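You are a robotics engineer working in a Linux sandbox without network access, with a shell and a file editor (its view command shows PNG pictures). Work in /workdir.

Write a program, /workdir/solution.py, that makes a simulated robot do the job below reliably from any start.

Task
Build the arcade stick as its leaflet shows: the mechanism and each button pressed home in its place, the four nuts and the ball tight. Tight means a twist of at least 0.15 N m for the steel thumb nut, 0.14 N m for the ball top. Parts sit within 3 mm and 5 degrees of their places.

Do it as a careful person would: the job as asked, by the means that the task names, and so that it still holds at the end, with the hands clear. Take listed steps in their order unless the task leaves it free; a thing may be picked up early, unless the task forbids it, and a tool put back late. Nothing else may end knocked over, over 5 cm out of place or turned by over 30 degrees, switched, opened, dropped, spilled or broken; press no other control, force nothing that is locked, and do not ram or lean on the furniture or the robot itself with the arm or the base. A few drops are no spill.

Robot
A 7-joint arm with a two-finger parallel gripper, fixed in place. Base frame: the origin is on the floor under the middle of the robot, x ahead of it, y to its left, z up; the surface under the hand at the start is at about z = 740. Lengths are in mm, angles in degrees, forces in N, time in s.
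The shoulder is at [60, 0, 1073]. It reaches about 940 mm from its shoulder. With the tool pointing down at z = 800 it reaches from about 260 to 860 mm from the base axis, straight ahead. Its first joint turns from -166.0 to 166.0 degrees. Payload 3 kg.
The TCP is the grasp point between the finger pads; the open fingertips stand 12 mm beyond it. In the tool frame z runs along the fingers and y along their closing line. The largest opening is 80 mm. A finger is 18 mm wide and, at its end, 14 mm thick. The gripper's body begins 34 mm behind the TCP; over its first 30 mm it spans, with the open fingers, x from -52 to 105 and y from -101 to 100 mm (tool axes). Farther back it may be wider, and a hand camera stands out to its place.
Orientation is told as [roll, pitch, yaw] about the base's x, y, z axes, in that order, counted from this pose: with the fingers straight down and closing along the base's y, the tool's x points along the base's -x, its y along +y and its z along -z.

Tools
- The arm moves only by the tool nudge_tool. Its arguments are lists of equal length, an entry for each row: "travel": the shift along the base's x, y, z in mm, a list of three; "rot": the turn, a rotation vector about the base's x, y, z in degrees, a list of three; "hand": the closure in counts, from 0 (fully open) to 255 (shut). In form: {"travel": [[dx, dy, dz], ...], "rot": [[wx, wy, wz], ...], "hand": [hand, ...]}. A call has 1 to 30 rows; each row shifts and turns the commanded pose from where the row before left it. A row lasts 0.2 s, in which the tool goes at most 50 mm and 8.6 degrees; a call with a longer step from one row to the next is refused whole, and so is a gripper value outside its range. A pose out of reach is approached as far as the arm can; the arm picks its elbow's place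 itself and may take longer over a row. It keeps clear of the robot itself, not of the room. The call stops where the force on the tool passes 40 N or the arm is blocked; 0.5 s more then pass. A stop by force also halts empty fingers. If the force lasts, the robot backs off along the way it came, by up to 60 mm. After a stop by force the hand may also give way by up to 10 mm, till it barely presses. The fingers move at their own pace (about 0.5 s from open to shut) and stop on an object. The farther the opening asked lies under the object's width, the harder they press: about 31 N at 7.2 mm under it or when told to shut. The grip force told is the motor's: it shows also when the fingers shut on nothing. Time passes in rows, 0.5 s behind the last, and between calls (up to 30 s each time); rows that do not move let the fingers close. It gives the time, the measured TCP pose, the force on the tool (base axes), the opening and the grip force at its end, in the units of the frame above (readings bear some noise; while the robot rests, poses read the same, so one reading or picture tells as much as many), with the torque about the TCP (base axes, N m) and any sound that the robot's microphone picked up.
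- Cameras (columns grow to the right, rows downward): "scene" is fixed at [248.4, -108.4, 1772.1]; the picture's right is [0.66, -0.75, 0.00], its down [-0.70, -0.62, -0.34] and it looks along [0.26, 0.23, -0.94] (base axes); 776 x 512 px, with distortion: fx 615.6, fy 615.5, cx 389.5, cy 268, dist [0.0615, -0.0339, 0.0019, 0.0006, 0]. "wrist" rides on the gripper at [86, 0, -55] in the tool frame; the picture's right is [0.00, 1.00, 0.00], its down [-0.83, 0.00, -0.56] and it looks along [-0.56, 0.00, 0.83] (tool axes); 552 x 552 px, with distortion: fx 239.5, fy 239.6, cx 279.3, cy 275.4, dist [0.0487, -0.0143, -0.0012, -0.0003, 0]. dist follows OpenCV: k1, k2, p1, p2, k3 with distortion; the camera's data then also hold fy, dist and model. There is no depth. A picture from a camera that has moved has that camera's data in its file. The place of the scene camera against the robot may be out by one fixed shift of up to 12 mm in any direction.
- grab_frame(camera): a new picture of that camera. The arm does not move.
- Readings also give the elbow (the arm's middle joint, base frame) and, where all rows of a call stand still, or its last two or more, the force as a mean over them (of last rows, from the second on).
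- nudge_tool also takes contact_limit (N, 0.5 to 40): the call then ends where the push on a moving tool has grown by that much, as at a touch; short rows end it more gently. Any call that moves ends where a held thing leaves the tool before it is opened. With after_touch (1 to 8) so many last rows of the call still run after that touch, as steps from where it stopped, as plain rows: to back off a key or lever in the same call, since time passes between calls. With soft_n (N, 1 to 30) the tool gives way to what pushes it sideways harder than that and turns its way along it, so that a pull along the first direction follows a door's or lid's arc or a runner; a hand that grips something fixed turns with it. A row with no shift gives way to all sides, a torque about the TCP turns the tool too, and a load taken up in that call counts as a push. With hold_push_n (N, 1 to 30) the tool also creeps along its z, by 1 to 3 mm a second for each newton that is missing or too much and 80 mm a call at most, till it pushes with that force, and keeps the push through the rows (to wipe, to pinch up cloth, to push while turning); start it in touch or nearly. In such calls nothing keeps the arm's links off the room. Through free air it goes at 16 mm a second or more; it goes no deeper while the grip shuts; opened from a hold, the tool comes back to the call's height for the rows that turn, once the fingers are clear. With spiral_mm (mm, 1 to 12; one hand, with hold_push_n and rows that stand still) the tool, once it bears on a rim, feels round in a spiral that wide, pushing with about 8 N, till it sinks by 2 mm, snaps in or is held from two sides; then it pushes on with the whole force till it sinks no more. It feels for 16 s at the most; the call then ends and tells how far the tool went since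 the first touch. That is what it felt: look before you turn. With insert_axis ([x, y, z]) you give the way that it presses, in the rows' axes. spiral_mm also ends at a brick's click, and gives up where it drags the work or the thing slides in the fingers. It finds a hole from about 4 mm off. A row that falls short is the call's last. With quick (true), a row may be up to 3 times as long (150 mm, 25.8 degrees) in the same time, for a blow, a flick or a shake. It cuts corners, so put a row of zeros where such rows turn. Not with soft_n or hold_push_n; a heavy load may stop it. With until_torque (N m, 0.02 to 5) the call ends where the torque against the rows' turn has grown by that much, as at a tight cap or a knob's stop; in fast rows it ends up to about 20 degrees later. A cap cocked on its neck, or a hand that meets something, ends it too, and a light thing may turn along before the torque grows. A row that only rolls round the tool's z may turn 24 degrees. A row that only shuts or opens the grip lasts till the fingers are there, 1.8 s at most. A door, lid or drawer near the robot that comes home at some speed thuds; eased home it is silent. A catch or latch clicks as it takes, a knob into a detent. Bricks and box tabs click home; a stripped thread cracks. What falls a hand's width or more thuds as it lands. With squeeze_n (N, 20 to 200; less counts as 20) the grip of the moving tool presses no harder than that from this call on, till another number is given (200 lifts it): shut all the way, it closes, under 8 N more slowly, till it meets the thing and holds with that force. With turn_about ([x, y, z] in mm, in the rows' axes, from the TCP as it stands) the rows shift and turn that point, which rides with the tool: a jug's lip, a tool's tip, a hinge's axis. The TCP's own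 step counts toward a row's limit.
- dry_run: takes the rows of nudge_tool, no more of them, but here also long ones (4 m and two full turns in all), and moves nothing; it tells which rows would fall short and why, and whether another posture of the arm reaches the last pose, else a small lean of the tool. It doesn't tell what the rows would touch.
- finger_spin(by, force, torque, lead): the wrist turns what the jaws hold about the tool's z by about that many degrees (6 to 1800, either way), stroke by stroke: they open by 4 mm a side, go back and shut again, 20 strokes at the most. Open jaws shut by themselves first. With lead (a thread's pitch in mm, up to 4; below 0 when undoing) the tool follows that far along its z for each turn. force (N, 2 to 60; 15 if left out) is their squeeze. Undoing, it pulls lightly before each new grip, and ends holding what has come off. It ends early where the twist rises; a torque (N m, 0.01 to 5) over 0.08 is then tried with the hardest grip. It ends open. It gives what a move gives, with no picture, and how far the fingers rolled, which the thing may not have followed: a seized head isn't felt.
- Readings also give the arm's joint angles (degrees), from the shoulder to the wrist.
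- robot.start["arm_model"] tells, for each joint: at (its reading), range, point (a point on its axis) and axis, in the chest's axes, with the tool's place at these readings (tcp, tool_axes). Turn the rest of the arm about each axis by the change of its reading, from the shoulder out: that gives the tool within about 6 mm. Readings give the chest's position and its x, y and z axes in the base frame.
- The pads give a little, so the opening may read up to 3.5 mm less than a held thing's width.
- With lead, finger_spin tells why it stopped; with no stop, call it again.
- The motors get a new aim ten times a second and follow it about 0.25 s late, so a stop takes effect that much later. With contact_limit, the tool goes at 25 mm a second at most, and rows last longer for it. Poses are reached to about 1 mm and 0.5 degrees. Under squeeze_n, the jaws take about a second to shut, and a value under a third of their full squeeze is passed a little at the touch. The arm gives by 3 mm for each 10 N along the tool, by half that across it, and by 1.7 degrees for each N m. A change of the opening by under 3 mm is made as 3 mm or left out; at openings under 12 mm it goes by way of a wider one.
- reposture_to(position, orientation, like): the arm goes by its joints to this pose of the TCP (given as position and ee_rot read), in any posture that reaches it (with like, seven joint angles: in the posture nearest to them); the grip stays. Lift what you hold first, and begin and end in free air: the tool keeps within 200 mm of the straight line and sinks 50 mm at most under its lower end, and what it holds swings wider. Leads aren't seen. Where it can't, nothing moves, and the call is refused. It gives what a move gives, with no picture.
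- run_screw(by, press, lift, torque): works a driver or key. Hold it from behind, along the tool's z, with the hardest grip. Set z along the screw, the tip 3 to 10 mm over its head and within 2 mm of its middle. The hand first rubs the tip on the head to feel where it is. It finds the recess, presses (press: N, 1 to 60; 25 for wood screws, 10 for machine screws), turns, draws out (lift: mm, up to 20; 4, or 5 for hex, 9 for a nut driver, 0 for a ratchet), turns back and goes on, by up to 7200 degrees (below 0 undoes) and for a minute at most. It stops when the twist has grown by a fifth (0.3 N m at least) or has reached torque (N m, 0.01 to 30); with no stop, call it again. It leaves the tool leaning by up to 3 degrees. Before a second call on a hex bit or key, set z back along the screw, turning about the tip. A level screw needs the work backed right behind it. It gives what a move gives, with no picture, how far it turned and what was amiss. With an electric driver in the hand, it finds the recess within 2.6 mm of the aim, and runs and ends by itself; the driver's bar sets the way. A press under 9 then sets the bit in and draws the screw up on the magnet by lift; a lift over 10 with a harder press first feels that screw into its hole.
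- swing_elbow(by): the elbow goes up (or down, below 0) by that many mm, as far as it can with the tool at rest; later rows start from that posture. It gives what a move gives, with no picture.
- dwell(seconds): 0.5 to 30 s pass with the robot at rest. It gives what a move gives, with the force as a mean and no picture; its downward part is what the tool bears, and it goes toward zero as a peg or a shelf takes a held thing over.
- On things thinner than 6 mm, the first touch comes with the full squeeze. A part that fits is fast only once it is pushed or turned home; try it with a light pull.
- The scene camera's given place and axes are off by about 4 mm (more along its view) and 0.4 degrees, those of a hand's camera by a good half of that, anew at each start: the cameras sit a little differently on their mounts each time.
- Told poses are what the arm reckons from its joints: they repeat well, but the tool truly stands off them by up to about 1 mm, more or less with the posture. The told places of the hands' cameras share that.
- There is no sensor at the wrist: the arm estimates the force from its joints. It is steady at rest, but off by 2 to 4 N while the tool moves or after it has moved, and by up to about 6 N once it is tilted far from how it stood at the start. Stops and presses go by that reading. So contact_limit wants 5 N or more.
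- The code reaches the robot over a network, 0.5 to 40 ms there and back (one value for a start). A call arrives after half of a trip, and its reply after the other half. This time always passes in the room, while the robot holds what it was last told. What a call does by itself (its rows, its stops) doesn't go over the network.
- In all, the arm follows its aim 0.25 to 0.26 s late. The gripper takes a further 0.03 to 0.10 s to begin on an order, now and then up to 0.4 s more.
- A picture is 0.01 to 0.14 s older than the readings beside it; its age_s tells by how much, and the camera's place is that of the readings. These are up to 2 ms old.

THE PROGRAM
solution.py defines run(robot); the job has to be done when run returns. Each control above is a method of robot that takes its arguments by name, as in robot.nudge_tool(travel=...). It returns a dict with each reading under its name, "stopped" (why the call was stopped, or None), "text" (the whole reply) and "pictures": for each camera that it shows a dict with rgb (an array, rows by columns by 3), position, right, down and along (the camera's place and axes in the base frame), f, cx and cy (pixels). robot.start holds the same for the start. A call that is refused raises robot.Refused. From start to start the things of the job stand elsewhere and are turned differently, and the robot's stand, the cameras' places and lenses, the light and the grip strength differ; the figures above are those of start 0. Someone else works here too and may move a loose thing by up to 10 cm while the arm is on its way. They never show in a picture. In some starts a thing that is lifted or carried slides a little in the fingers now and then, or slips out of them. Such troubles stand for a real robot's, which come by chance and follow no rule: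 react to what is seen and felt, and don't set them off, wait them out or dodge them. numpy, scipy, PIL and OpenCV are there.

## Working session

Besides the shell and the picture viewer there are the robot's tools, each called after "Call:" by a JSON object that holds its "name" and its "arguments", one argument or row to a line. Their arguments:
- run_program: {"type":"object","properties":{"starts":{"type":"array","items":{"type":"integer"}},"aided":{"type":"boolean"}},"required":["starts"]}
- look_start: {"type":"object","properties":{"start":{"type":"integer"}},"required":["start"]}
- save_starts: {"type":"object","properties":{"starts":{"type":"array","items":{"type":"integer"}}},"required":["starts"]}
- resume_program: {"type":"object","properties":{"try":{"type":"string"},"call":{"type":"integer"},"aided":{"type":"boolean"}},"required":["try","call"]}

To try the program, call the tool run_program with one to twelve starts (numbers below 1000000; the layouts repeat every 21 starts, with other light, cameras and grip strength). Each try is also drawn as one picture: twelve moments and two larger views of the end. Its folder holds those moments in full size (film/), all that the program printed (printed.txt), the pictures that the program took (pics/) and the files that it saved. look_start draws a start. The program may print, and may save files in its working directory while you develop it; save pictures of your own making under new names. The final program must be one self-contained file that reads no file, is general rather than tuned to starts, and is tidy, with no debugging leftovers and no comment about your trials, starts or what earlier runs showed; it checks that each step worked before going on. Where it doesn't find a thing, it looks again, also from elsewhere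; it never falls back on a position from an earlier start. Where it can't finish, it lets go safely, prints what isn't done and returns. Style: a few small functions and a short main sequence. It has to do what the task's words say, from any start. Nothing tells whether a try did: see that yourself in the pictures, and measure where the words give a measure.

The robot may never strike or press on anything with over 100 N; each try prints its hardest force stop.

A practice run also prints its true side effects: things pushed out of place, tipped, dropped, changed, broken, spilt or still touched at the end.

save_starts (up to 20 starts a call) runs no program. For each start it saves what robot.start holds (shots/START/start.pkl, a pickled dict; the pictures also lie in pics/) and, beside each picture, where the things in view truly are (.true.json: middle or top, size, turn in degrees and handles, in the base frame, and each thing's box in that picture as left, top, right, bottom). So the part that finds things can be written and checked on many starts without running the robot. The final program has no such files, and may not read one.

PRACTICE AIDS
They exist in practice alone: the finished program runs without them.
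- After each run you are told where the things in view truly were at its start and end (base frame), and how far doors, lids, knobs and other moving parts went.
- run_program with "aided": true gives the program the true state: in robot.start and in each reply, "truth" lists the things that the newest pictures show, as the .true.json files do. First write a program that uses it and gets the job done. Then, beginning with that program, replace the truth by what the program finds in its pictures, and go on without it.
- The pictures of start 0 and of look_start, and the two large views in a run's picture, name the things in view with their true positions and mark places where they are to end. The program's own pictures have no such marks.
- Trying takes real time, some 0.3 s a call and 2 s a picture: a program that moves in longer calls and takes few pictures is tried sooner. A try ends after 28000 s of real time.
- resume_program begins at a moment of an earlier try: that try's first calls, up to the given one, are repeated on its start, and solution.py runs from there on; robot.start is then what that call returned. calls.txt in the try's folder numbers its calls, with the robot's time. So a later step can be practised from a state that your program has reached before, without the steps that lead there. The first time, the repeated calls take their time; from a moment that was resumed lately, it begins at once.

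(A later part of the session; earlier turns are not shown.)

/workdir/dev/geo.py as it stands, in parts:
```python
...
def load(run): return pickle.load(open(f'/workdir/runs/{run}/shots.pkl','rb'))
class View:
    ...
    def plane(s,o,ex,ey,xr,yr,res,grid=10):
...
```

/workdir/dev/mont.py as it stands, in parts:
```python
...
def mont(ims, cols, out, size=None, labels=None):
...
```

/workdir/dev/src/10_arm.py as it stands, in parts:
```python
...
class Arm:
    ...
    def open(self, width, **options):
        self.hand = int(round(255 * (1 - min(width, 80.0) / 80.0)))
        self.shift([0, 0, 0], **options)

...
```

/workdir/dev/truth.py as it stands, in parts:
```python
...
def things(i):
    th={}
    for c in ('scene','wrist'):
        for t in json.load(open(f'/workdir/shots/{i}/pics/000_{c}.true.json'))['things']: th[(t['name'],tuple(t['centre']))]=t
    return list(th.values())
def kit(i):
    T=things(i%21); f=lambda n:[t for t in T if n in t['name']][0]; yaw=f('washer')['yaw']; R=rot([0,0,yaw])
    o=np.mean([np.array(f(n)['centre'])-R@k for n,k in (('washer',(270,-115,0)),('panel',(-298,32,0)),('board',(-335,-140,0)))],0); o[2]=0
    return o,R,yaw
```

```bash
cd /workdir && cat dev/src/20_room.py dev/exp.py dev/geo.py dev/mont.py dev/truth.py dev/build.sh
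```

```text
# Heights above the table and places in the kit's frame: origin under the middle of the case,
# x along the case to the right, y towards the leaflet.
MAT, FLOOR, RIM, TOP = 10.7, 19.5, 63.0, 67.0
STUDS = [(-116, -71), (116, -71), (116, 71), (-116, 71)]


def box_points(low, high, gap=9.0):
    grids = [np.linspace(a, b, max(2, int(np.ceil((b - a) / gap)) + 1)) for a, b in zip(low, high)]
    points = np.stack(np.meshgrid(*grids), -1).reshape(-1, 3)
    return points[((points == low) | (points == high)).any(1)]


HAND = np.vstack([
    box_points((-20, -102, -60), (20, 102, -34)), box_points((-22, -102, -100), (22, 102, -70), 16),
    box_points((-52, -46, -90), (-31, 46, -55), 12), box_points((-48, -48, -200), (48, 48, -105), 24),
    box_points((-13, -13, -26), (13, 13, 0)) @ turn([0, 34, 0]) + [87, 0, -56]])


def finger_points(width):
    one = np.vstack([box_points((-9, 0, -8), (9, 14, 12), 5), box_points((-10, 8, -22), (10, 22, -8), 7),
                     box_points((-10, 10, -34), (10, 27, -22), 7)]) + [0, width / 2, 0]
    return np.vstack([one, one * [1, -1, 1]])


def block(x, y, half_x, half_y, top, angle=0.0, radius=0.0):
    """An obstacle that stands on the table: a rectangle grown by a radius."""
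    return np.array([x, y, half_x, half_y, top, angle, radius], float)


def post(x, y, radius, top):
    return block(x, y, 0, 0, top, radius=radius)


GROUND = [block(0, 0, 3000, 3000, 0), block(-2.5, -35, 433, 166, MAT), block(291, 20, 117, 56, 21)]
FIXTURES = [block(0, 0, 130, 85, RIM), *[post(x, y, 5, 74) for x, y in STUDS],
            post(200, -115, 4, 26), post(270, -115, 7, 32), post(345, -115, 3, 19),
            block(-203, 32, 12, 80, 35), block(-393, 32, 12, 80, 35)]


def gaps(points, blocks):
    """Each point's distance from the nearest obstacle, the leaflet included."""
    x, y, half_x, half_y, top, angle, radius = np.array(blocks).T[:, :, None]
    dx, dy, c, s = points[:, 0] - x, points[:, 1] - y, np.cos(np.radians(angle)), np.sin(np.radians(angle))
    u, v = np.abs(c * dx + s * dy) - half_x, np.abs(c * dy - s * dx) - half_y
    aside = np.hypot(np.maximum(u, 0), np.maximum(v, 0)) + np.minimum(np.maximum(u, v), 0) - radius
    above = points[:, 2] - top
    distance = np.hypot(np.maximum(aside, 0), np.maximum(above, 0)) + np.minimum(np.maximum(aside, above), 0)
    leaflet = np.maximum.reduce([np.abs(points[:, 0]) - 255, points[:, 2] - 310,
                                 0.91 * (154 - points[:, 1]) + 0.41 * points[:, 2]])
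    return np.minimum(distance.min(0), leaflet)


import pickle
SHOTS = []
def st(a, tag=''):
    r = a.reply; extra = [l for l in r['text'].split('\n') if l.split(':')[0] not in ('t','position','ee_rot','contact_force','moment','width','finger_force','joint angles','elbow','chest position','chest axes','stops so far') and not l.startswith('joints allow')]
    print(tag, *a.pose.round(1), 'F', *r['contact_force'], 'w', r['width'], *[e[:60] for e in extra if 'mean' not in e])
def shot(a, tag='', cam='wrist'):
    rep = a.robot.grab_frame(camera=cam); pic = dict(rep['pictures'][cam]); pic.update(tag=tag, pose=a.pose, width=a.width, origin=a.origin, angle=a.angle, truth=rep.get('truth')); SHOTS.append(pic)
    pickle.dump(SHOTS, open('shots.pkl', 'wb')); return pic
def tr(a, name):
    rep = a.robot.grab_frame(camera='wrist')
    out = [(((np.array(t['centre']) - a.origin) @ a.frame).round(0).tolist(), t['yaw'] - a.angle, t['tilt']) for t in rep['truth'] if name in t['name']]
    print('  truth', name, out); return out
def kit0(robot):
    a = Arm(robot); a.origin = np.array([585., 170, 740]); a.angle = -90.0
    if robot.start['width'] < 79: a.hand = 255 if robot.start['finger_force'] > 5 else int(255 * (1 - robot.start['width'] / 80))
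    return a
def over(a, pose, h=150):
    pose = a.unwound(pose); p = a.pose.copy(); p[2] = max(p[2], h); q = pose.copy(); q[2] = max(q[2], h)
    a.move(p, q, pose); a.settle(pose); return pose
import numpy as np, cv2, pickle, sys
from scipy.spatial.transform import Rotation as Rot
from scipy.optimize import least_squares
from scipy.ndimage import map_coordinates
sys.path.insert(0,'/workdir/dev')
from mont import mont
def rot(v): return Rot.from_rotvec(np.radians(np.asarray(v, float))).as_matrix()
def load(run): return pickle.load(open(f'/workdir/runs/{run}/shots.pkl','rb'))
class View:
    def __init__(s, pic, cal=np.zeros(6)):
        s.pic=pic; s.rgb=pic['rgb']; s.A0=np.array([pic['right'],pic['down'],pic['along']]); s.C0=np.array(pic['position'])
        u,_,vt=np.linalg.svd(s.A0); s.A0=u@vt
        s.K=np.array([pic['f'],pic['fy'],pic['cx'],pic['cy']]); s.dist=np.array(pic['dist']); s.set(cal)
        s.img=cv2.GaussianBlur(s.rgb.astype(np.float32),(0,0),0.6)
    def set(s, cal):
        s.A=rot(cal[3:6])@s.A0; s.C=s.C0+s.A0.T@cal[:3]
    def project(s,P):
        q=(np.asarray(P,float)-s.C)@s.A.T; x=q[...,0]/q[...,2]; y=q[...,1]/q[...,2]
        k1,k2,p1,p2,k3=s.dist; r2=np.minimum(x*x+y*y,3); g=1+r2*(k1+r2*(k2+r2*k3))
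        xd=x*g+2*p1*x*y+p2*(r2+2*x*x); yd=y*g+p1*(r2+2*y*y)+2*p2*x*y
        uv=np.stack([s.K[0]*xd+s.K[2],s.K[1]*yd+s.K[3]],-1)
        return np.where(q[...,2:]>1,uv,-1e4)
    def ray(s,uv):
        M=np.array([[s.K[0],0,s.K[2]],[0,s.K[1],s.K[3]],[0,0,1]])
        xy=cv2.undistortPoints(np.asarray(uv,float).reshape(-1,1,2),M,s.dist).reshape(-1,2)
        d=np.c_[xy,np.ones(len(xy))]@s.A; return d/np.linalg.norm(d,axis=1,keepdims=True)
    def plane(s,o,ex,ey,xr,yr,res,grid=10):
        xs=np.arange(xr[0],xr[1],res); ys=np.arange(yr[1],yr[0],-res); X,Y=np.meshgrid(xs,ys)
        uv=s.project(np.array(o)+X[...,None]*np.array(ex)+Y[...,None]*np.array(ey)).astype(np.float32)
        im=cv2.remap(s.rgb,uv[...,0],uv[...,1],cv2.INTER_CUBIC)
        if grid:
            ov=im.copy()
            for x in np.arange(np.ceil(xr[0]/grid)*grid,xr[1],grid):
                c=int(round((x-xr[0])/res)); cv2.line(ov,(c,0),(c,len(ys)),(255,0,255),1)
                if grid/res>25 or x%(2*grid)==0: cv2.putText(im,f'{x:.0f}',(c+2,len(ys)-4),0,0.35,(255,0,0),1,cv2.LINE_AA)
            for y in np.arange(np.ceil(yr[0]/grid)*grid,yr[1],grid):
                c=int(round((yr[1]-y)/res)); cv2.line(ov,(0,c),(len(xs),c),(255,0,255),1); cv2.putText(im,f'{y:.0f}',(2,c-2),0,0.35,(255,0,0),1,cv2.LINE_AA)
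            im=cv2.addWeighted(im,0.75,ov,0.25,0)
        return im
def circle(c,r,n=None,axis=(0,0,1),a0=0,a1=360):
    n=n or max(12,int(r*3*(a1-a0)/360)); a=np.radians(np.linspace(a0,a1,n,endpoint=False)); z=np.array(axis,float); z/=np.linalg.norm(z)
    x=np.array([1.,0,0]) if abs(z[0])<.9 else np.array([0,1.,0]); x=x-z*(x@z); x/=np.linalg.norm(x); y=np.cross(z,x)
    P=np.array(c)+r*(np.cos(a)[:,None]*x+np.sin(a)[:,None]*y); T=-np.sin(a)[:,None]*x+np.cos(a)[:,None]*y
    return np.c_[P,T]
def line(a,b,n):
    a=np.array(a,float); b=np.array(b,float); t=(np.arange(n)+.5)/n; d=b-a
    return np.c_[a+t[:,None]*d,np.tile(d/np.linalg.norm(d),(n,1))]
def place(E,p,R): return np.c_[E[:,:3]@R.T+p,E[:,3:]@R.T]
def free(uv):
    u,v=uv[:,0],uv[:,1]; d=np.abs(u-279)
    return (u>6)&(u<545)&(v>6)&(v<465)&~((v>330)&(d>72))
def search(v,E,reach,mask=free):
    uv=v.project(E[:,:3]); t=v.project(E[:,:3]+0.1*E[:,3:])-uv; t/=np.linalg.norm(t,axis=1,keepdims=True)+1e-12; n=np.c_[t[:,1],-t[:,0]]
    s=np.arange(-reach-1,reach+1.01,0.25); g=(uv[:,None]+s[None,:,None]*n[:,None]).astype(np.float32)
    prof=np.stack([map_coordinates(v.img[...,c],[g[...,1],g[...,0]],order=1,mode='nearest') for c in range(3)],-1)
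    d=np.linalg.norm(prof[:,4:]-prof[:,:-4],axis=-1); sc=s[2:-2]
    k=np.clip(np.argmax(d*np.exp(-0.5*(sc/(reach))**2),1),2,len(sc)-3); i=np.arange(len(E))
    for _ in range(3): k=np.clip(k+np.where(d[i,k+1]>d[i,k],1,np.where(d[i,k-1]>d[i,k],-1,0)),2,len(sc)-3)
    a,b,c=d[i,k-2],d[i,k],d[i,k+2]; off=sc[k]+0.5*np.clip((a-c)/(2*(a-2*b+c)-1e-9),-1,1)
    ok=mask(uv)&(b>6)&(k>2)&(k<len(sc)-3)
    return uv+off[:,None]*n,n,ok*np.minimum(b/25,1)
def fit(views,model,x0,free_names,reaches=(6,4,2.5,2,2),prior={},mask=free,verbose=True):
    x=dict(x0); cal=lambda x:np.array([x.get(f'c{i}',0) for i in range(6)])
    for reach in reaches:
        obs=[]
        for v in views: v.set(cal(x)); obs.append(search(v,model(x,v),reach,mask))
        def res(q):
            y={**x,**dict(zip(free_names,q))}; r=[]
            for v,(m,n,w) in zip(views,obs):
                v.set(cal(y)); r.append(((v.project(model(y,v)[:,:3])-m)*n).sum(1)*w)
            r.append([(y[k]-x0[k])/prior.get(k,50) for k in free_names]); return np.concatenate(r)
        q0=np.array([x[k] for k in free_names],float)
        sol=least_squares(lambda d:res(q0+d),np.zeros(len(q0)),loss='cauchy',f_scale=reach/6,max_nfev=15); x.update(zip(free_names,q0+sol.x))
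    r=res(q0+sol.x); r=r[r!=0]
    if verbose: print('n',len(r),'med',np.median(abs(r)).round(3),{k:round(float(x[k]),2) for k in free_names})
    return x
def draw(v,E,z=3,pad=15,box=None):
    uv=v.project(E[:,:3]); g=uv[(uv>0).all(1)&(uv<552).all(1)]
    x0,y0,x1,y1=box or (*np.maximum(g.min(0)-pad,0).astype(int),*np.minimum(g.max(0)+pad,552).astype(int))
    im=cv2.resize(v.rgb[y0:y1,x0:x1],None,fx=z,fy=z,interpolation=cv2.INTER_CUBIC)
    for p in g: cv2.circle(im,tuple(np.round(((p-[x0,y0]+.5)*z-.5)*16).astype(int)),16,(255,0,255),-1,cv2.LINE_AA,4)
    return im
import sys, pickle, numpy as np, cv2
def mont(ims, cols, out, size=None, labels=None):
    if size: ims=[cv2.resize(i,(size,int(size*i.shape[0]/i.shape[1])),interpolation=cv2.INTER_CUBIC if size>i.shape[1] else cv2.INTER_AREA) for i in ims]
    h=max(i.shape[0] for i in ims); w=max(i.shape[1] for i in ims); rows=-(-len(ims)//cols)
    W=np.zeros((rows*h,cols*w,3),np.uint8)
    for k,i in enumerate(ims):
        i=np.ascontiguousarray(i).copy()
        if labels: cv2.putText(i,str(labels[k]),(3,14),0,0.5,(255,0,255),1,cv2.LINE_AA)
        W[(k//cols)*h:(k//cols)*h+i.shape[0],(k%cols)*w:(k%cols)*w+i.shape[1]]=i
    cv2.imwrite(out,W[...,::-1])
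if __name__=='__main__':
    S=pickle.load(open(sys.argv[1]+'/shots.pkl','rb')); idx=[int(i) for i in sys.argv[2].split(',')]
    mont([S[i]['rgb'] for i in idx], int(sys.argv[3]), '/tmp/v.png', int(sys.argv[4]) if len(sys.argv)>4 else None, [f"{i} {S[i].get('tag','')}" for i in idx])
import json,pickle,numpy as np,sys
sys.path.insert(0,'/workdir/dev')
from geo import rot
def things(i):
    th={}
    for c in ('scene','wrist'):
        for t in json.load(open(f'/workdir/shots/{i}/pics/000_{c}.true.json'))['things']: th[(t['name'],tuple(t['centre']))]=t
    return list(th.values())
def kit(i):
    T=things(i%21); f=lambda n:[t for t in T if n in t['name']][0]; yaw=f('washer')['yaw']; R=rot([0,0,yaw])
    o=np.mean([np.array(f(n)['centre'])-R@k for n,k in (('washer',(270,-115,0)),('panel',(-298,32,0)),('board',(-335,-140,0)))],0); o[2]=0
    return o,R,yaw
#!/bin/bash
# usage: build.sh [test file]  (a test file overrides run)
cd /workdir; cat dev/src/*.py > solution.py; for f in "$@"; do cat $f >> solution.py; done; python3 -m py_compile solution.py
```

```bash
cd /workdir && ls runs runs/011* && cat runs/011*/printed.txt | tail -60 && ls runs/011*/film && python3 -c "
import pickle
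S=pickle.load(open([__import__('glob').glob('runs/011*/shots.pkl')][0][0],'rb'))
for i,s in enumerate(S): print(i,s['tag'],s['pose'].round(0))
"
```

```text
runs:
003_start0
004_start0
005_start19
005_start3
005_start4
005_start5
006_start0
007_start0
008_start0
009_start0
010_start0
011_start0

runs/011_start0:
calls.txt
film
film.png
pics
printed.txt
shots.pkl
solution.py
btn 259.7 -7.9 47.3 0.0 0.1 89.8 F 0.7 -1.1 0.4 w 31.8
touch 6.7 -30.0 88.3 -0.1 0.1 90.1 F 0.2 -2.3 1.7 w 31.8
touch2 6.1 -29.7 89.5 -0.1 0.1 90.1 F 0.3 -1.0 1.5 w 0.0 stopped in row 16: the force on the tool changed by as much 
push10 6.0 -29.5 89.2 -0.1 0.1 90.1 F -2.7 -2.1 9.5 w 0.0
push15 6.0 -29.5 88.2 0.0 0.0 90.1 F -4.7 -2.6 14.5 w 0.0 heard: snap
push20 6.0 -29.5 88.2 0.0 0.0 90.1 F -6.5 -3.2 19.3 w 0.0
push25 6.0 -29.5 88.2 0.0 -0.1 90.1 F -9.1 -4.0 26.3 w 0.0
push30 6.0 -29.5 88.2 0.0 -0.1 90.1 F -10.8 -4.6 30.9 w 0.0
btn 356.8 -67.7 45.3 -0.2 0.3 90.4 F 0.3 -0.9 3.1 w 31.3
touch 44.7 -21.9 88.0 -0.2 0.1 90.0 F 0.1 -0.7 0.9 w 31.3
touch2 44.8 -21.9 89.3 0.1 0.4 90.0 F 0.3 -0.6 0.9 w 0.0 stopped in row 16: the force on the tool changed by as much 
push10 44.8 -21.6 89.0 0.1 0.2 90.0 F -3.6 -1.7 10.5 w 0.0
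push15 45.0 -21.9 88.1 0.1 0.1 89.9 F -5.1 -1.5 14.8 w 0.0 heard: snap
push20 45.0 -21.8 88.1 0.2 0.1 89.9 F -7.0 -1.9 19.6 w 0.0
push25 45.0 -21.8 88.1 0.2 0.0 89.9 F -9.8 -2.5 26.6 w 0.0
push30 45.0 -21.8 88.1 0.2 -0.1 89.9 F -9.9 -4.7 31.2 w 0.0
btn 387.3 -8.5 46.8 -0.2 -0.1 90.2 F 0.4 -1.9 -0.9 w 25.9
touch 1.1 57.7 88.0 0.2 0.1 89.9 F -2.5 1.4 2.6 w 25.9
touch2 1.7 57.9 89.7 -0.1 -0.2 89.9 F -1.2 -1.1 1.5 w 0.0 stopped in row 17: the force on the tool changed by as much 
push10 1.6 58.0 89.3 -0.1 -0.3 89.9 F -4.9 -2.3 11.1 w 0.0
push15 1.8 57.7 88.2 0.0 -0.4 89.9 F -6.7 -2.8 15.5 w 0.0 heard: snap
push20 1.8 57.7 88.2 0.0 -0.4 89.9 F -8.4 -3.4 19.7 w 0.0
push25 1.8 57.8 88.1 0.0 -0.5 89.9 F -11.3 -4.3 25.8 w 0.0
push30 1.8 57.8 88.1 0.1 -0.5 89.9 F -13.0 -4.9 29.8 w 0.0
  truth button [([45.0, -22.0, 59.0], 41.0, 0), ([227.0, 108.0, 28.0], 98.0, 0), ([388.0, 58.0, 30.0], 0.0, 0), ([7.0, -30.0, 59.0], 0.0, 0), ([260.0, 58.0, 30.0], 0.0, 0), ([371.0, -191.0, 28.0], -50.0, 0)]
sleeve 168.6 -207.1 40.2 0.0 0.0 90.0 F -0.1 -2.0 0.6 w 12.3
touch -70.2 -4.2 95.4 0.0 0.0 90.0 F -0.4 -0.2 0.5 w 12.3 stopped in row 28: the force on the tool changed by as much 
  truth sleeve [([-70.0, -4.0, 75.0], 94.0, 0)]
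washer 270.4 -115.2 32.0 0.0 0.0 90.0 F 1.2 -0.4 -0.9 w 36.9
touch -70.4 -3.6 103.3 0.0 0.0 90.0 F 0.8 -0.8 0.9 w 36.9 stopped in row 9: the force on the tool changed by as much a
  truth washer [([-70.0, -3.0, 93.0], 1.0, 27)]
ball 417.3 -114.1 28.0 0.0 -0.1 89.7 F 0.2 -0.6 0.6 w 32.5
touch -70.1 -4.1 117.9 0.1 -0.2 90.0 F 0.2 -0.4 0.9 w 32.5 heard: pop stopped in row 11: the force on the tool changed by as much 
  truth ball [([-70.0, -4.0, 117.0], 16.0, 0)]
spin -70.4 -3.8 116.7 0.2 0.3 -21.3 F 0.4 -0.6 -0.3 w 50.6 heard: snap fingers rolled: 1010.0 strokes: 7
spin -69.8 -4.0 116.0 -0.5 -0.2 153.2 F 0.6 -1.4 -0.5 w 49.8 fingers rolled: 415.0 strokes: 5 stopped: the twist at the wrist rose to the torque asked for
  truth ball [([-70.0, -4.0, 113.0], 21.0, 0)]
00_119s.png
01_133s.png
02_141s.png
03_289s.png
04_304s.png
05_439s.png
06_497s.png
07_554s.png
08_586s.png
09_654s.png
10_739s.png
11_787s.png
0 btn [260.  -8.  95.   0.   0.  90.]
1 pre [260.  -8.  47.   0.   0.  90.]
2 above [  6. -30. 105.   0.   0.  90.]
3 touch [  7. -30.  88.  -0.   0.  90.]
4 let go [  6. -30. 117.  -0.   0.  90.]
5 pressed [  6. -30. 115.  -0.   0.  90.]
6 btn [358. -69.  95.   0.   0.  90.]
7 pre [357. -68.  45.   0.   0.  90.]
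8 above [ 45. -22. 105.  -0.   0.  90.]
9 touch [ 45. -22.  88.  -0.   0.  90.]
10 let go [ 45. -22. 118.   0.   0.  90.]
11 pressed [ 45. -22. 115.   0.   0.  90.]
12 btn [388.  -7.  94.  -0.  -0.  90.]
13 pre [387.  -9.  47.  -0.  -0.  90.]
14 above [  2.  58. 105.   0.   0.  90.]
15 touch [ 1. 58. 88.  0.  0. 90.]
16 let go [  2.  58. 118.  -0.  -0.  90.]
17 pressed [  2.  58. 114.  -0.  -0.  90.]
18 sleeve [ 169. -207.   89.   -0.   -0.   90.]
19 pre [ 169. -207.   40.    0.    0.   90.]
20 above [-70.  -4. 148.   0.   0.  90.]
21 touch [-70.  -4.  95.   0.   0.  90.]
22 washer [ 270. -115.   80.    0.    0.   90.]
23 pre [ 270. -115.   32.    0.    0.   90.]
24 above [-70.  -4. 117.   0.   0.  90.]
25 touch [-70.  -4. 103.   0.   0.  90.]
26 ball [ 418. -115.   89.    0.   -0.   90.]
27 pre [ 417. -114.   28.    0.   -0.   90.]
28 above [-70.  -4. 127.   0.  -0.  90.]
29 touch [-70.  -4. 118.   0.  -0.  90.]
30 spun [-70.  -4. 116.  -0.  -0. 153.]
31 end [-70.  -5. 166.  -0.  -0. 153.]
```

View /workdir/start0/pics/000_scene.png

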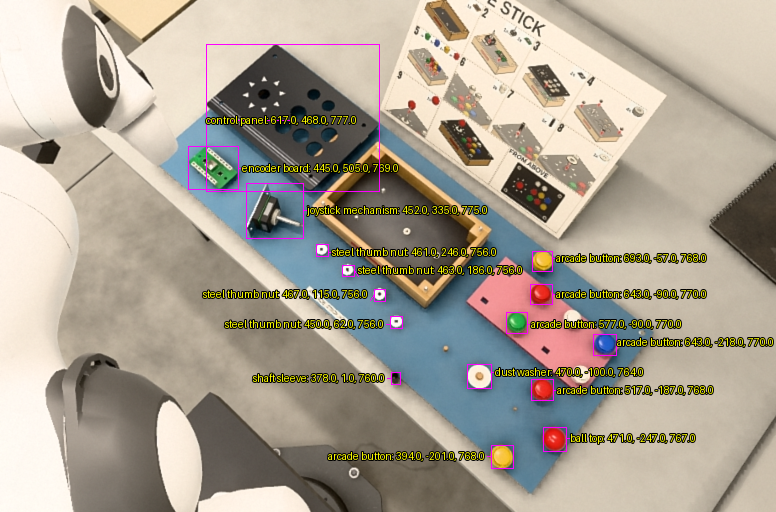

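View /workdir/start0/pics/000_wrist.png

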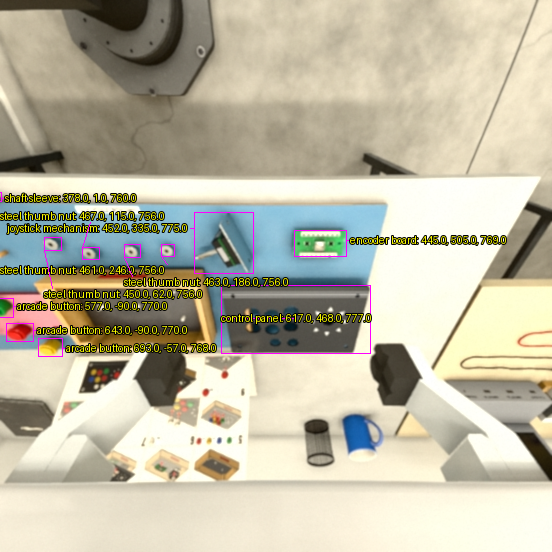

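```bash
cd /workdir && python3 dev/mont.py runs/011_start0 0,1,2,6,7,8,18,19,20 3 520 && cp /tmp/v.png /tmp/v1.png && python3 dev/mont.py runs/011_start0 22,23,24,25,26,27,28,29,31 3 520
```

```text
(no output)
```

View /tmp/v1.png

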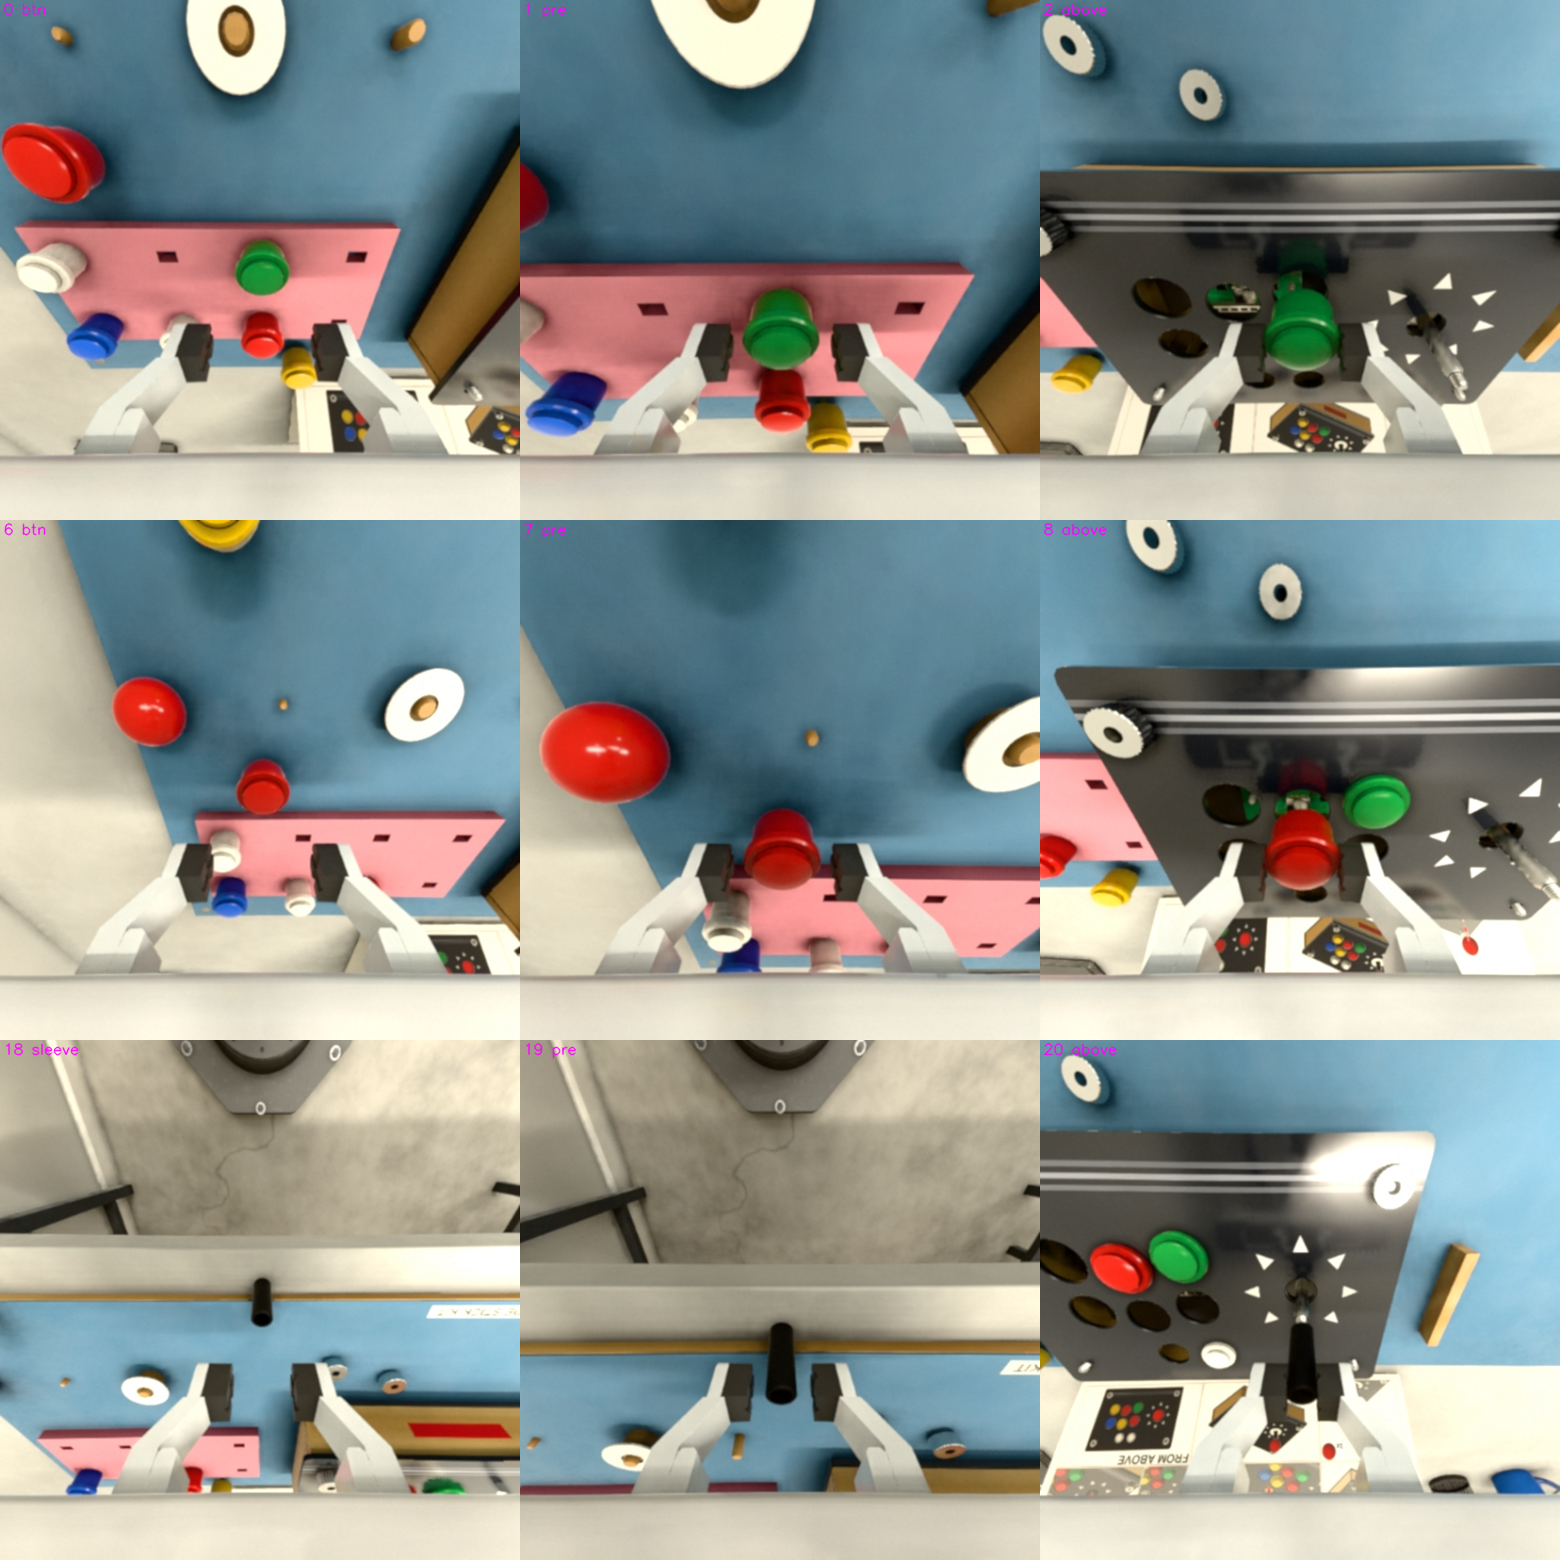

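View /tmp/v.png

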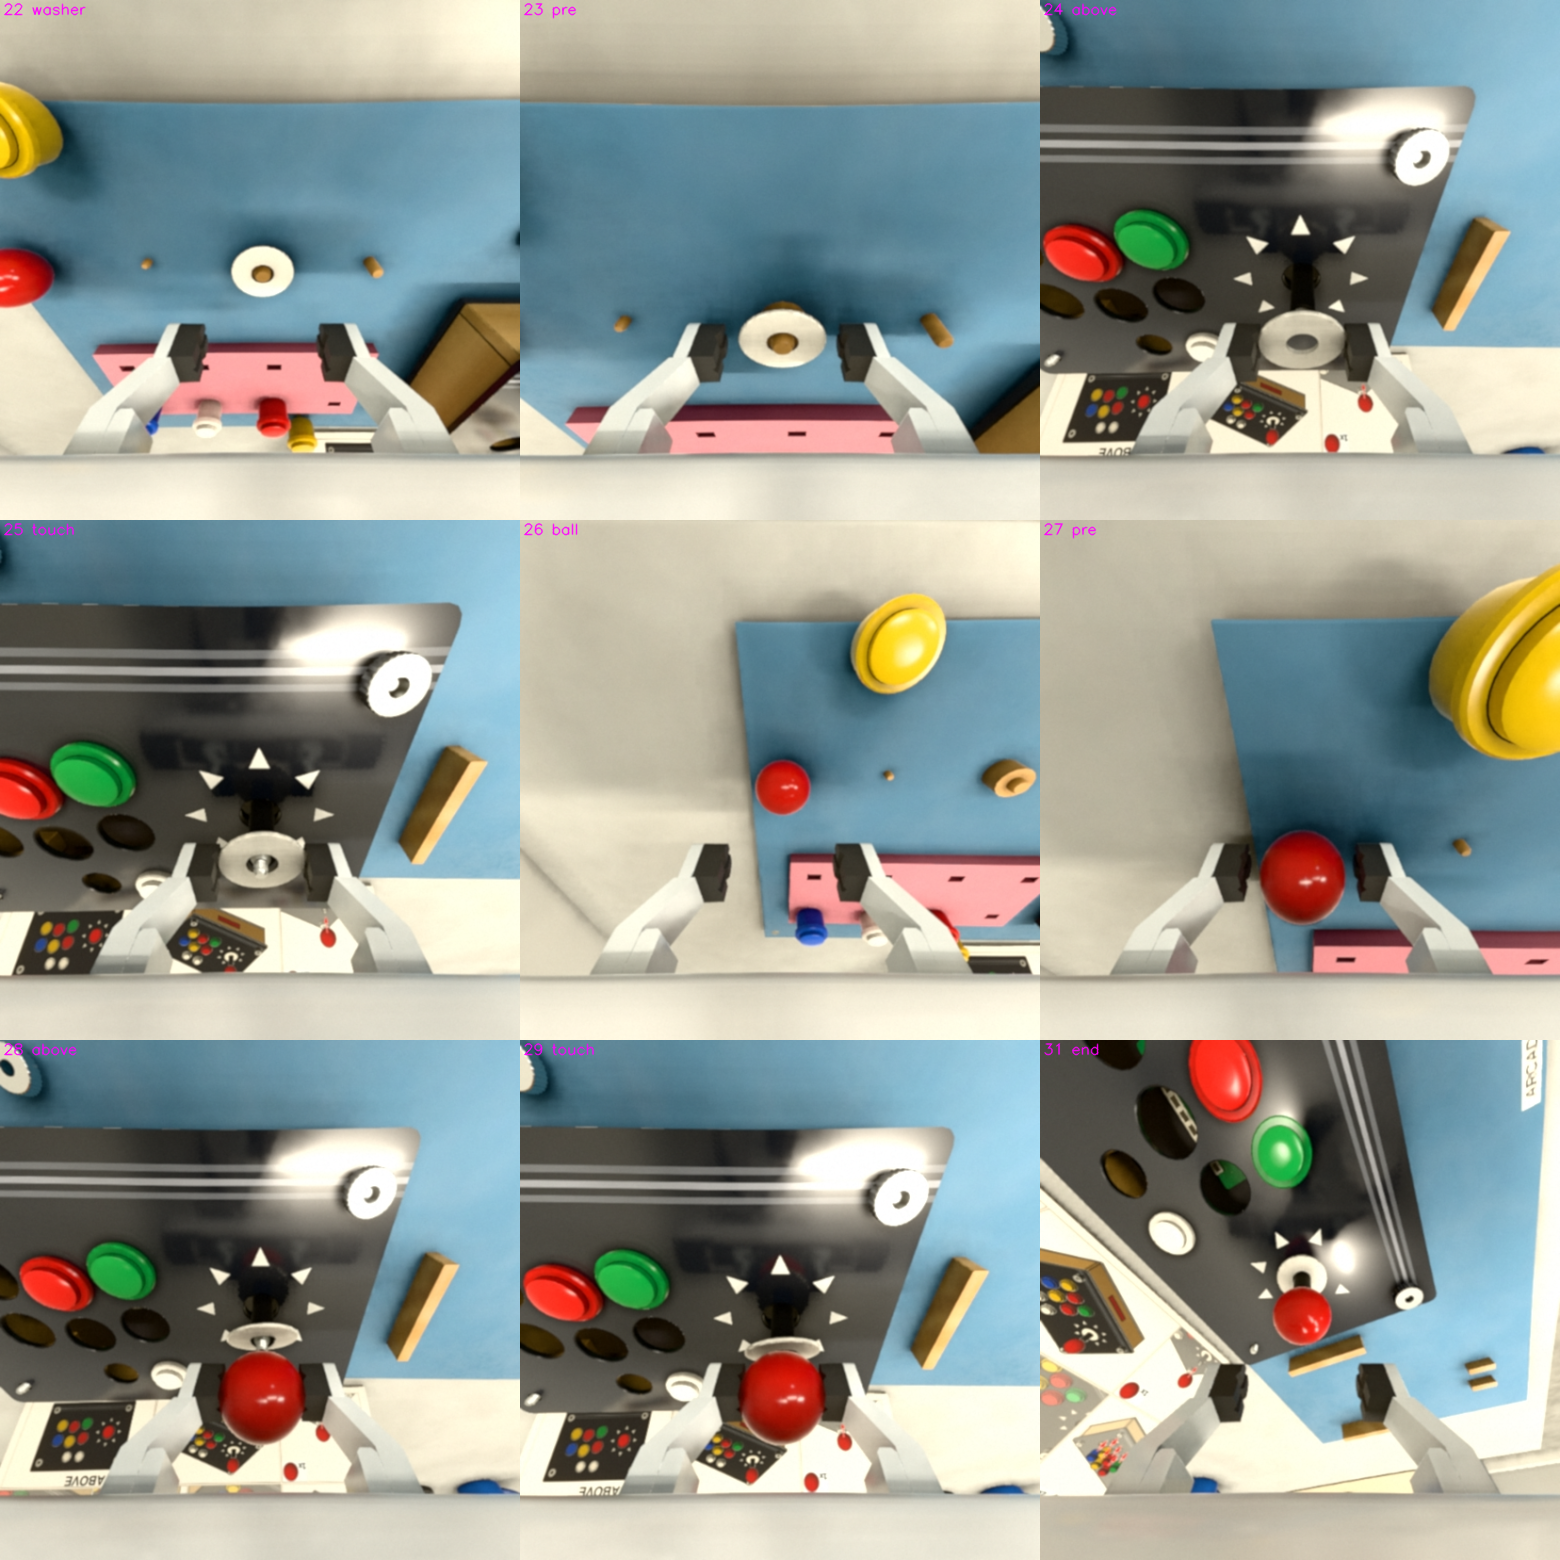

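```bash
cd /workdir
cat > /tmp/a.py <<'E'
import sys; sys.path.insert(0,'/workdir/dev')
from truth import *
import cv2
s=pickle.load(open('shots/0/start.pkl','rb'))
print({k:(v if k!='rgb' else v.shape) for k,v in s['pictures']['wrist'].items()})
print(list(s.keys()))
for i in range(0,40):
    s=pickle.load(open(f'shots/{i}/start.pkl','rb')); T=things(i)
    w=s['pictures']['wrist']['rgb']; sc=s['pictures']['scene']['rgb'].reshape(-1,3).astype(float)
    g=sc.sum(1); ref=np.median(sc[(g>np.percentile(g,50))&(sc.max(1)<250)],0)
    o,R,yaw=kit(i)
    print(i,[t['centre'][2] for t in T if 'washer' in t['name']],o[:2].round(),yaw,np.array(s['position']).round(),np.median(w[490:545].reshape(-1,3),0),ref, round(s['pictures']['wrist']['f']), np.array(s['pictures']['scene']['position']).round())
E
python3 /tmp/a.py
```

```text
{'position': array([ 263.3,  437.9, 1128.9]), 'right': array([1.5e-03, 1.0e+00, 4.0e-04]), 'down': array([ 0.8266, -0.0015,  0.5628]), 'along': array([ 5.628e-01, -4.000e-04, -8.266e-01]), 'f': 239.5, 'cx': 279.3, 'cy': 275.4, 'fy': 239.6, 'dist': array([ 0.0487, -0.0143, -0.0012, -0.0003,  0.    ]), 'model': 'radial', 'age_s': 0.039, 'rgb': (552, 552, 3)}
['stopped', 'text', 't', 'position', 'ee_rot', 'contact_force', 'moment', 'width', 'finger_force', 'joint angles', 'elbow', 'chest position', 'chest axes', 'pictures', 'arm_model']
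0 [764.0] [585. 170.] -90.0 [ 349.  438. 1074.] [246. 237. 215.] [208. 195. 176.] 240 [ 248. -108. 1772.]
1 [764.0] [329. 569.] -45.0 [ 178.  484. 1065.] [255. 254. 249.] [219. 196. 179.] 240 [ 345. -133. 1626.]
2 [764.0] [635. 220.] -90.0 [ 401.   85. 1093.] [185. 187. 180.] [209. 197. 182.] 240 [ -42.  768. 1525.]
3 [764.0] [364. 604.] -45.0 [ -78.  387. 1024.] [216. 215. 211.] [213. 199. 178.] 240 [-483.  687. 1573.]
4 [764.0] [470. 569.] -45.0 [ 116.  495. 1045.] [218. 207. 201.] [183. 170. 161.] 240 [ 253.  308. 1865.]
5 [764.0] [399. 498.] -45.0 [ 446.   33. 1008.] [193. 195. 202.] [162. 166. 166.] 240 [ 177.  263. 1841.]
6 [764.0] [435. 534.] -45.0 [ 341.  426. 1021.] [187. 182. 172.] [217. 202. 184.] 240 [  29.  310. 2192.]
7 [764.0] [399. 498.] -45.0 [ 467.   42. 1067.] [209. 198. 184.] [204. 193. 178.] 240 [-246.  687. 1633.]
8 [764.0] [329. 569.] -45.0 [ 362.  427. 1062.] [191. 194. 195.] [195. 195. 195.] 240 [-339.  659. 1660.]
9 [764.0] [364. 534.] -45.0 [  54.  392. 1095.] [191. 186. 175.] [196. 188. 173.] 240 [-324.  805. 1532.]
10 [764.0] [685. 120.] -90.0 [ 482.   60. 1018.] [239. 226. 206.] [220. 206. 185.] 240 [ 404.  127. 1837.]
11 [764.0] [399. 569.] -45.0 [  48.  402. 1098.] [182. 171. 161.] [202. 189. 165.] 240 [-391.  872. 1403.]
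12 [764.0] [399. 498.] -45.0 [ 394.  114. 1109.] [215. 201. 184.] [182. 196. 195.] 240 [-407.  454. 1617.]
13 [764.0] [585. 170.] -90.0 [ 502. -131. 1104.] [177. 172. 157.] [204. 200. 186.] 240 [  72.  904. 1381.]
14 [764.0] [399. 569.] -45.0 [ 224.  386. 1010.] [183. 164. 146.] [200. 182. 159.] 240 [ 372. -179. 1577.]
15 [764.0] [585. 220.] -90.0 [ 445.  332. 1069.] [184. 172. 158.] [216. 207. 190.] 240 [ -26. -290. 1523.]
16 [764.0] [364. 463.] -45.0 [ 407.  217. 1005.] [221. 217. 219.] [218. 207. 192.] 240 [-538.  596. 1435.]
17 [764.0] [435. 534.] -45.0 [ 455.   33. 1083.] [164. 161. 150.] [224. 203. 184.] 240 [-270.  622. 1603.]
18 [764.0] [364. 604.] -45.0 [ 415.  191. 1002.] [233. 221. 197.] [211. 197. 171.] 240 [-471.  770. 1386.]
19 [764.0] [585. 170.] -90.0 [ 360.  429. 1017.] [188. 169. 155.] [177. 168. 155.] 240 [ 119. -356. 1677.]
20 [764.0] [364. 604.] -45.0 [ 448.  288. 1038.] [197. 188. 178.] [202. 207. 201.] 240 [-526.  576. 1511.]
21 [764.0] [585. 170.] -90.0 [ 328. -202. 1092.] [216. 215. 205.] [217. 218. 202.] 240 [ -18.  718. 1465.]
22 [764.0] [329. 569.] -45.0 [  83.  458. 1008.] [245. 228. 203.] [200. 191. 174.] 240 [-506.  833. 1401.]
23 [764.0] [635. 220.] -90.0 [ 404. -104. 1031.] [191. 184. 177.] [207. 199. 185.] 240 [ 326.  172. 1891.]
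24 [764.0] [364. 604.] -45.0 [ 349.  438. 1041.] [174. 177. 177.] [192. 193. 189.] 240 [-596.  978. 1816.]
25 [764.0] [470. 569.] -45.0 [ 376.  281. 1003.] [160. 157. 150.] [176. 179. 166.] 240 [-385.  617. 1428.]
26 [764.0] [399. 498.] -45.0 [ 358.  430. 1064.] [201. 191. 180.] [224. 212. 195.] 240 [-386.  704. 1449.]
27 [764.0] [435. 534.] -45.0 [ 224.  483. 1043.] [154. 155. 157.] [192. 187. 181.] 240 [ 346. -277. 1536.]
28 [764.0] [399. 498.] -45.0 [ 156.  469. 1078.] [210. 217. 224.] [195. 186. 175.] 240 [ 342. -188. 1669.]
29 [764.0] [329. 569.] -45.0 [ 370.  315. 1023.] [184. 188. 193.] [187. 187. 190.] 240 [-426.  690. 1573.]
30 [764.0] [364. 534.] -45.0 [ 414.  123. 1065.] [172. 169. 163.] [186. 173. 157.] 240 [-484.  575. 1429.]
31 [764.0] [685. 120.] -90.0 [ 426.   -4. 1072.] [254. 246. 236.] [197. 189. 178.] 240 [ 173.  770. 1442.]
32 [764.0] [399. 569.] -45.0 [ 305.  470. 1085.] [202. 196. 186.] [213. 201. 188.] 240 [-460.  610. 1416.]
33 [764.0] [399. 498.] -45.0 [ 400.  159. 1055.] [228. 212. 197.] [222. 209. 195.] 240 [-443.  591. 1550.]
34 [764.0] [585. 170.] -90.0 [ 406.  266. 1044.] [213. 201. 192.] [216. 209. 198.] 240 [ -42.  786. 1441.]
35 [764.0] [399. 569.] -45.0 [ 179.  403. 1071.] [182. 177. 168.] [200. 195. 178.] 240 [ 193.  292. 1828.]
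36 [764.0] [585. 220.] -90.0 [ 231.  456. 1080.] [212. 210. 202.] [170. 171. 162.] 240 [ 187.  983. 1897.]
37 [764.0] [364. 463.] -45.0 [ 468.   57. 1056.] [204. 193. 188.] [224. 216. 209.] 240 [-227.  643. 1730.]
38 [764.0] [435. 534.] -45.0 [ 370.  396. 1052.] [163. 161. 151.] [187. 190. 179.] 240 [-438.  397. 1422.]
39 [764.0] [364. 604.] -45.0 [  45.  398. 1041.] [245. 239. 226.] [210. 208. 195.] 240 [-449.  822. 1390.]
```

```bash
cd /workdir && cat > /tmp/a.py <<'E'
import sys; sys.path.insert(0,'/workdir/dev')
from truth import *
from geo import *
ims=[]
for i in range(0,21):
    s=pickle.load(open(f'shots/{i}/start.pkl','rb')); o,R,yaw=kit(i); v=View(s['pictures']['scene'])
    ims.append(v.plane(o+[0,0,755],R[:,0],R[:,1],(-600,720),(-300,380),2.6,grid=0))
mont(ims,3,'/tmp/v.png',None,list(range(21)))
E
python3 /tmp/a.py
```

```text
(no output)
```

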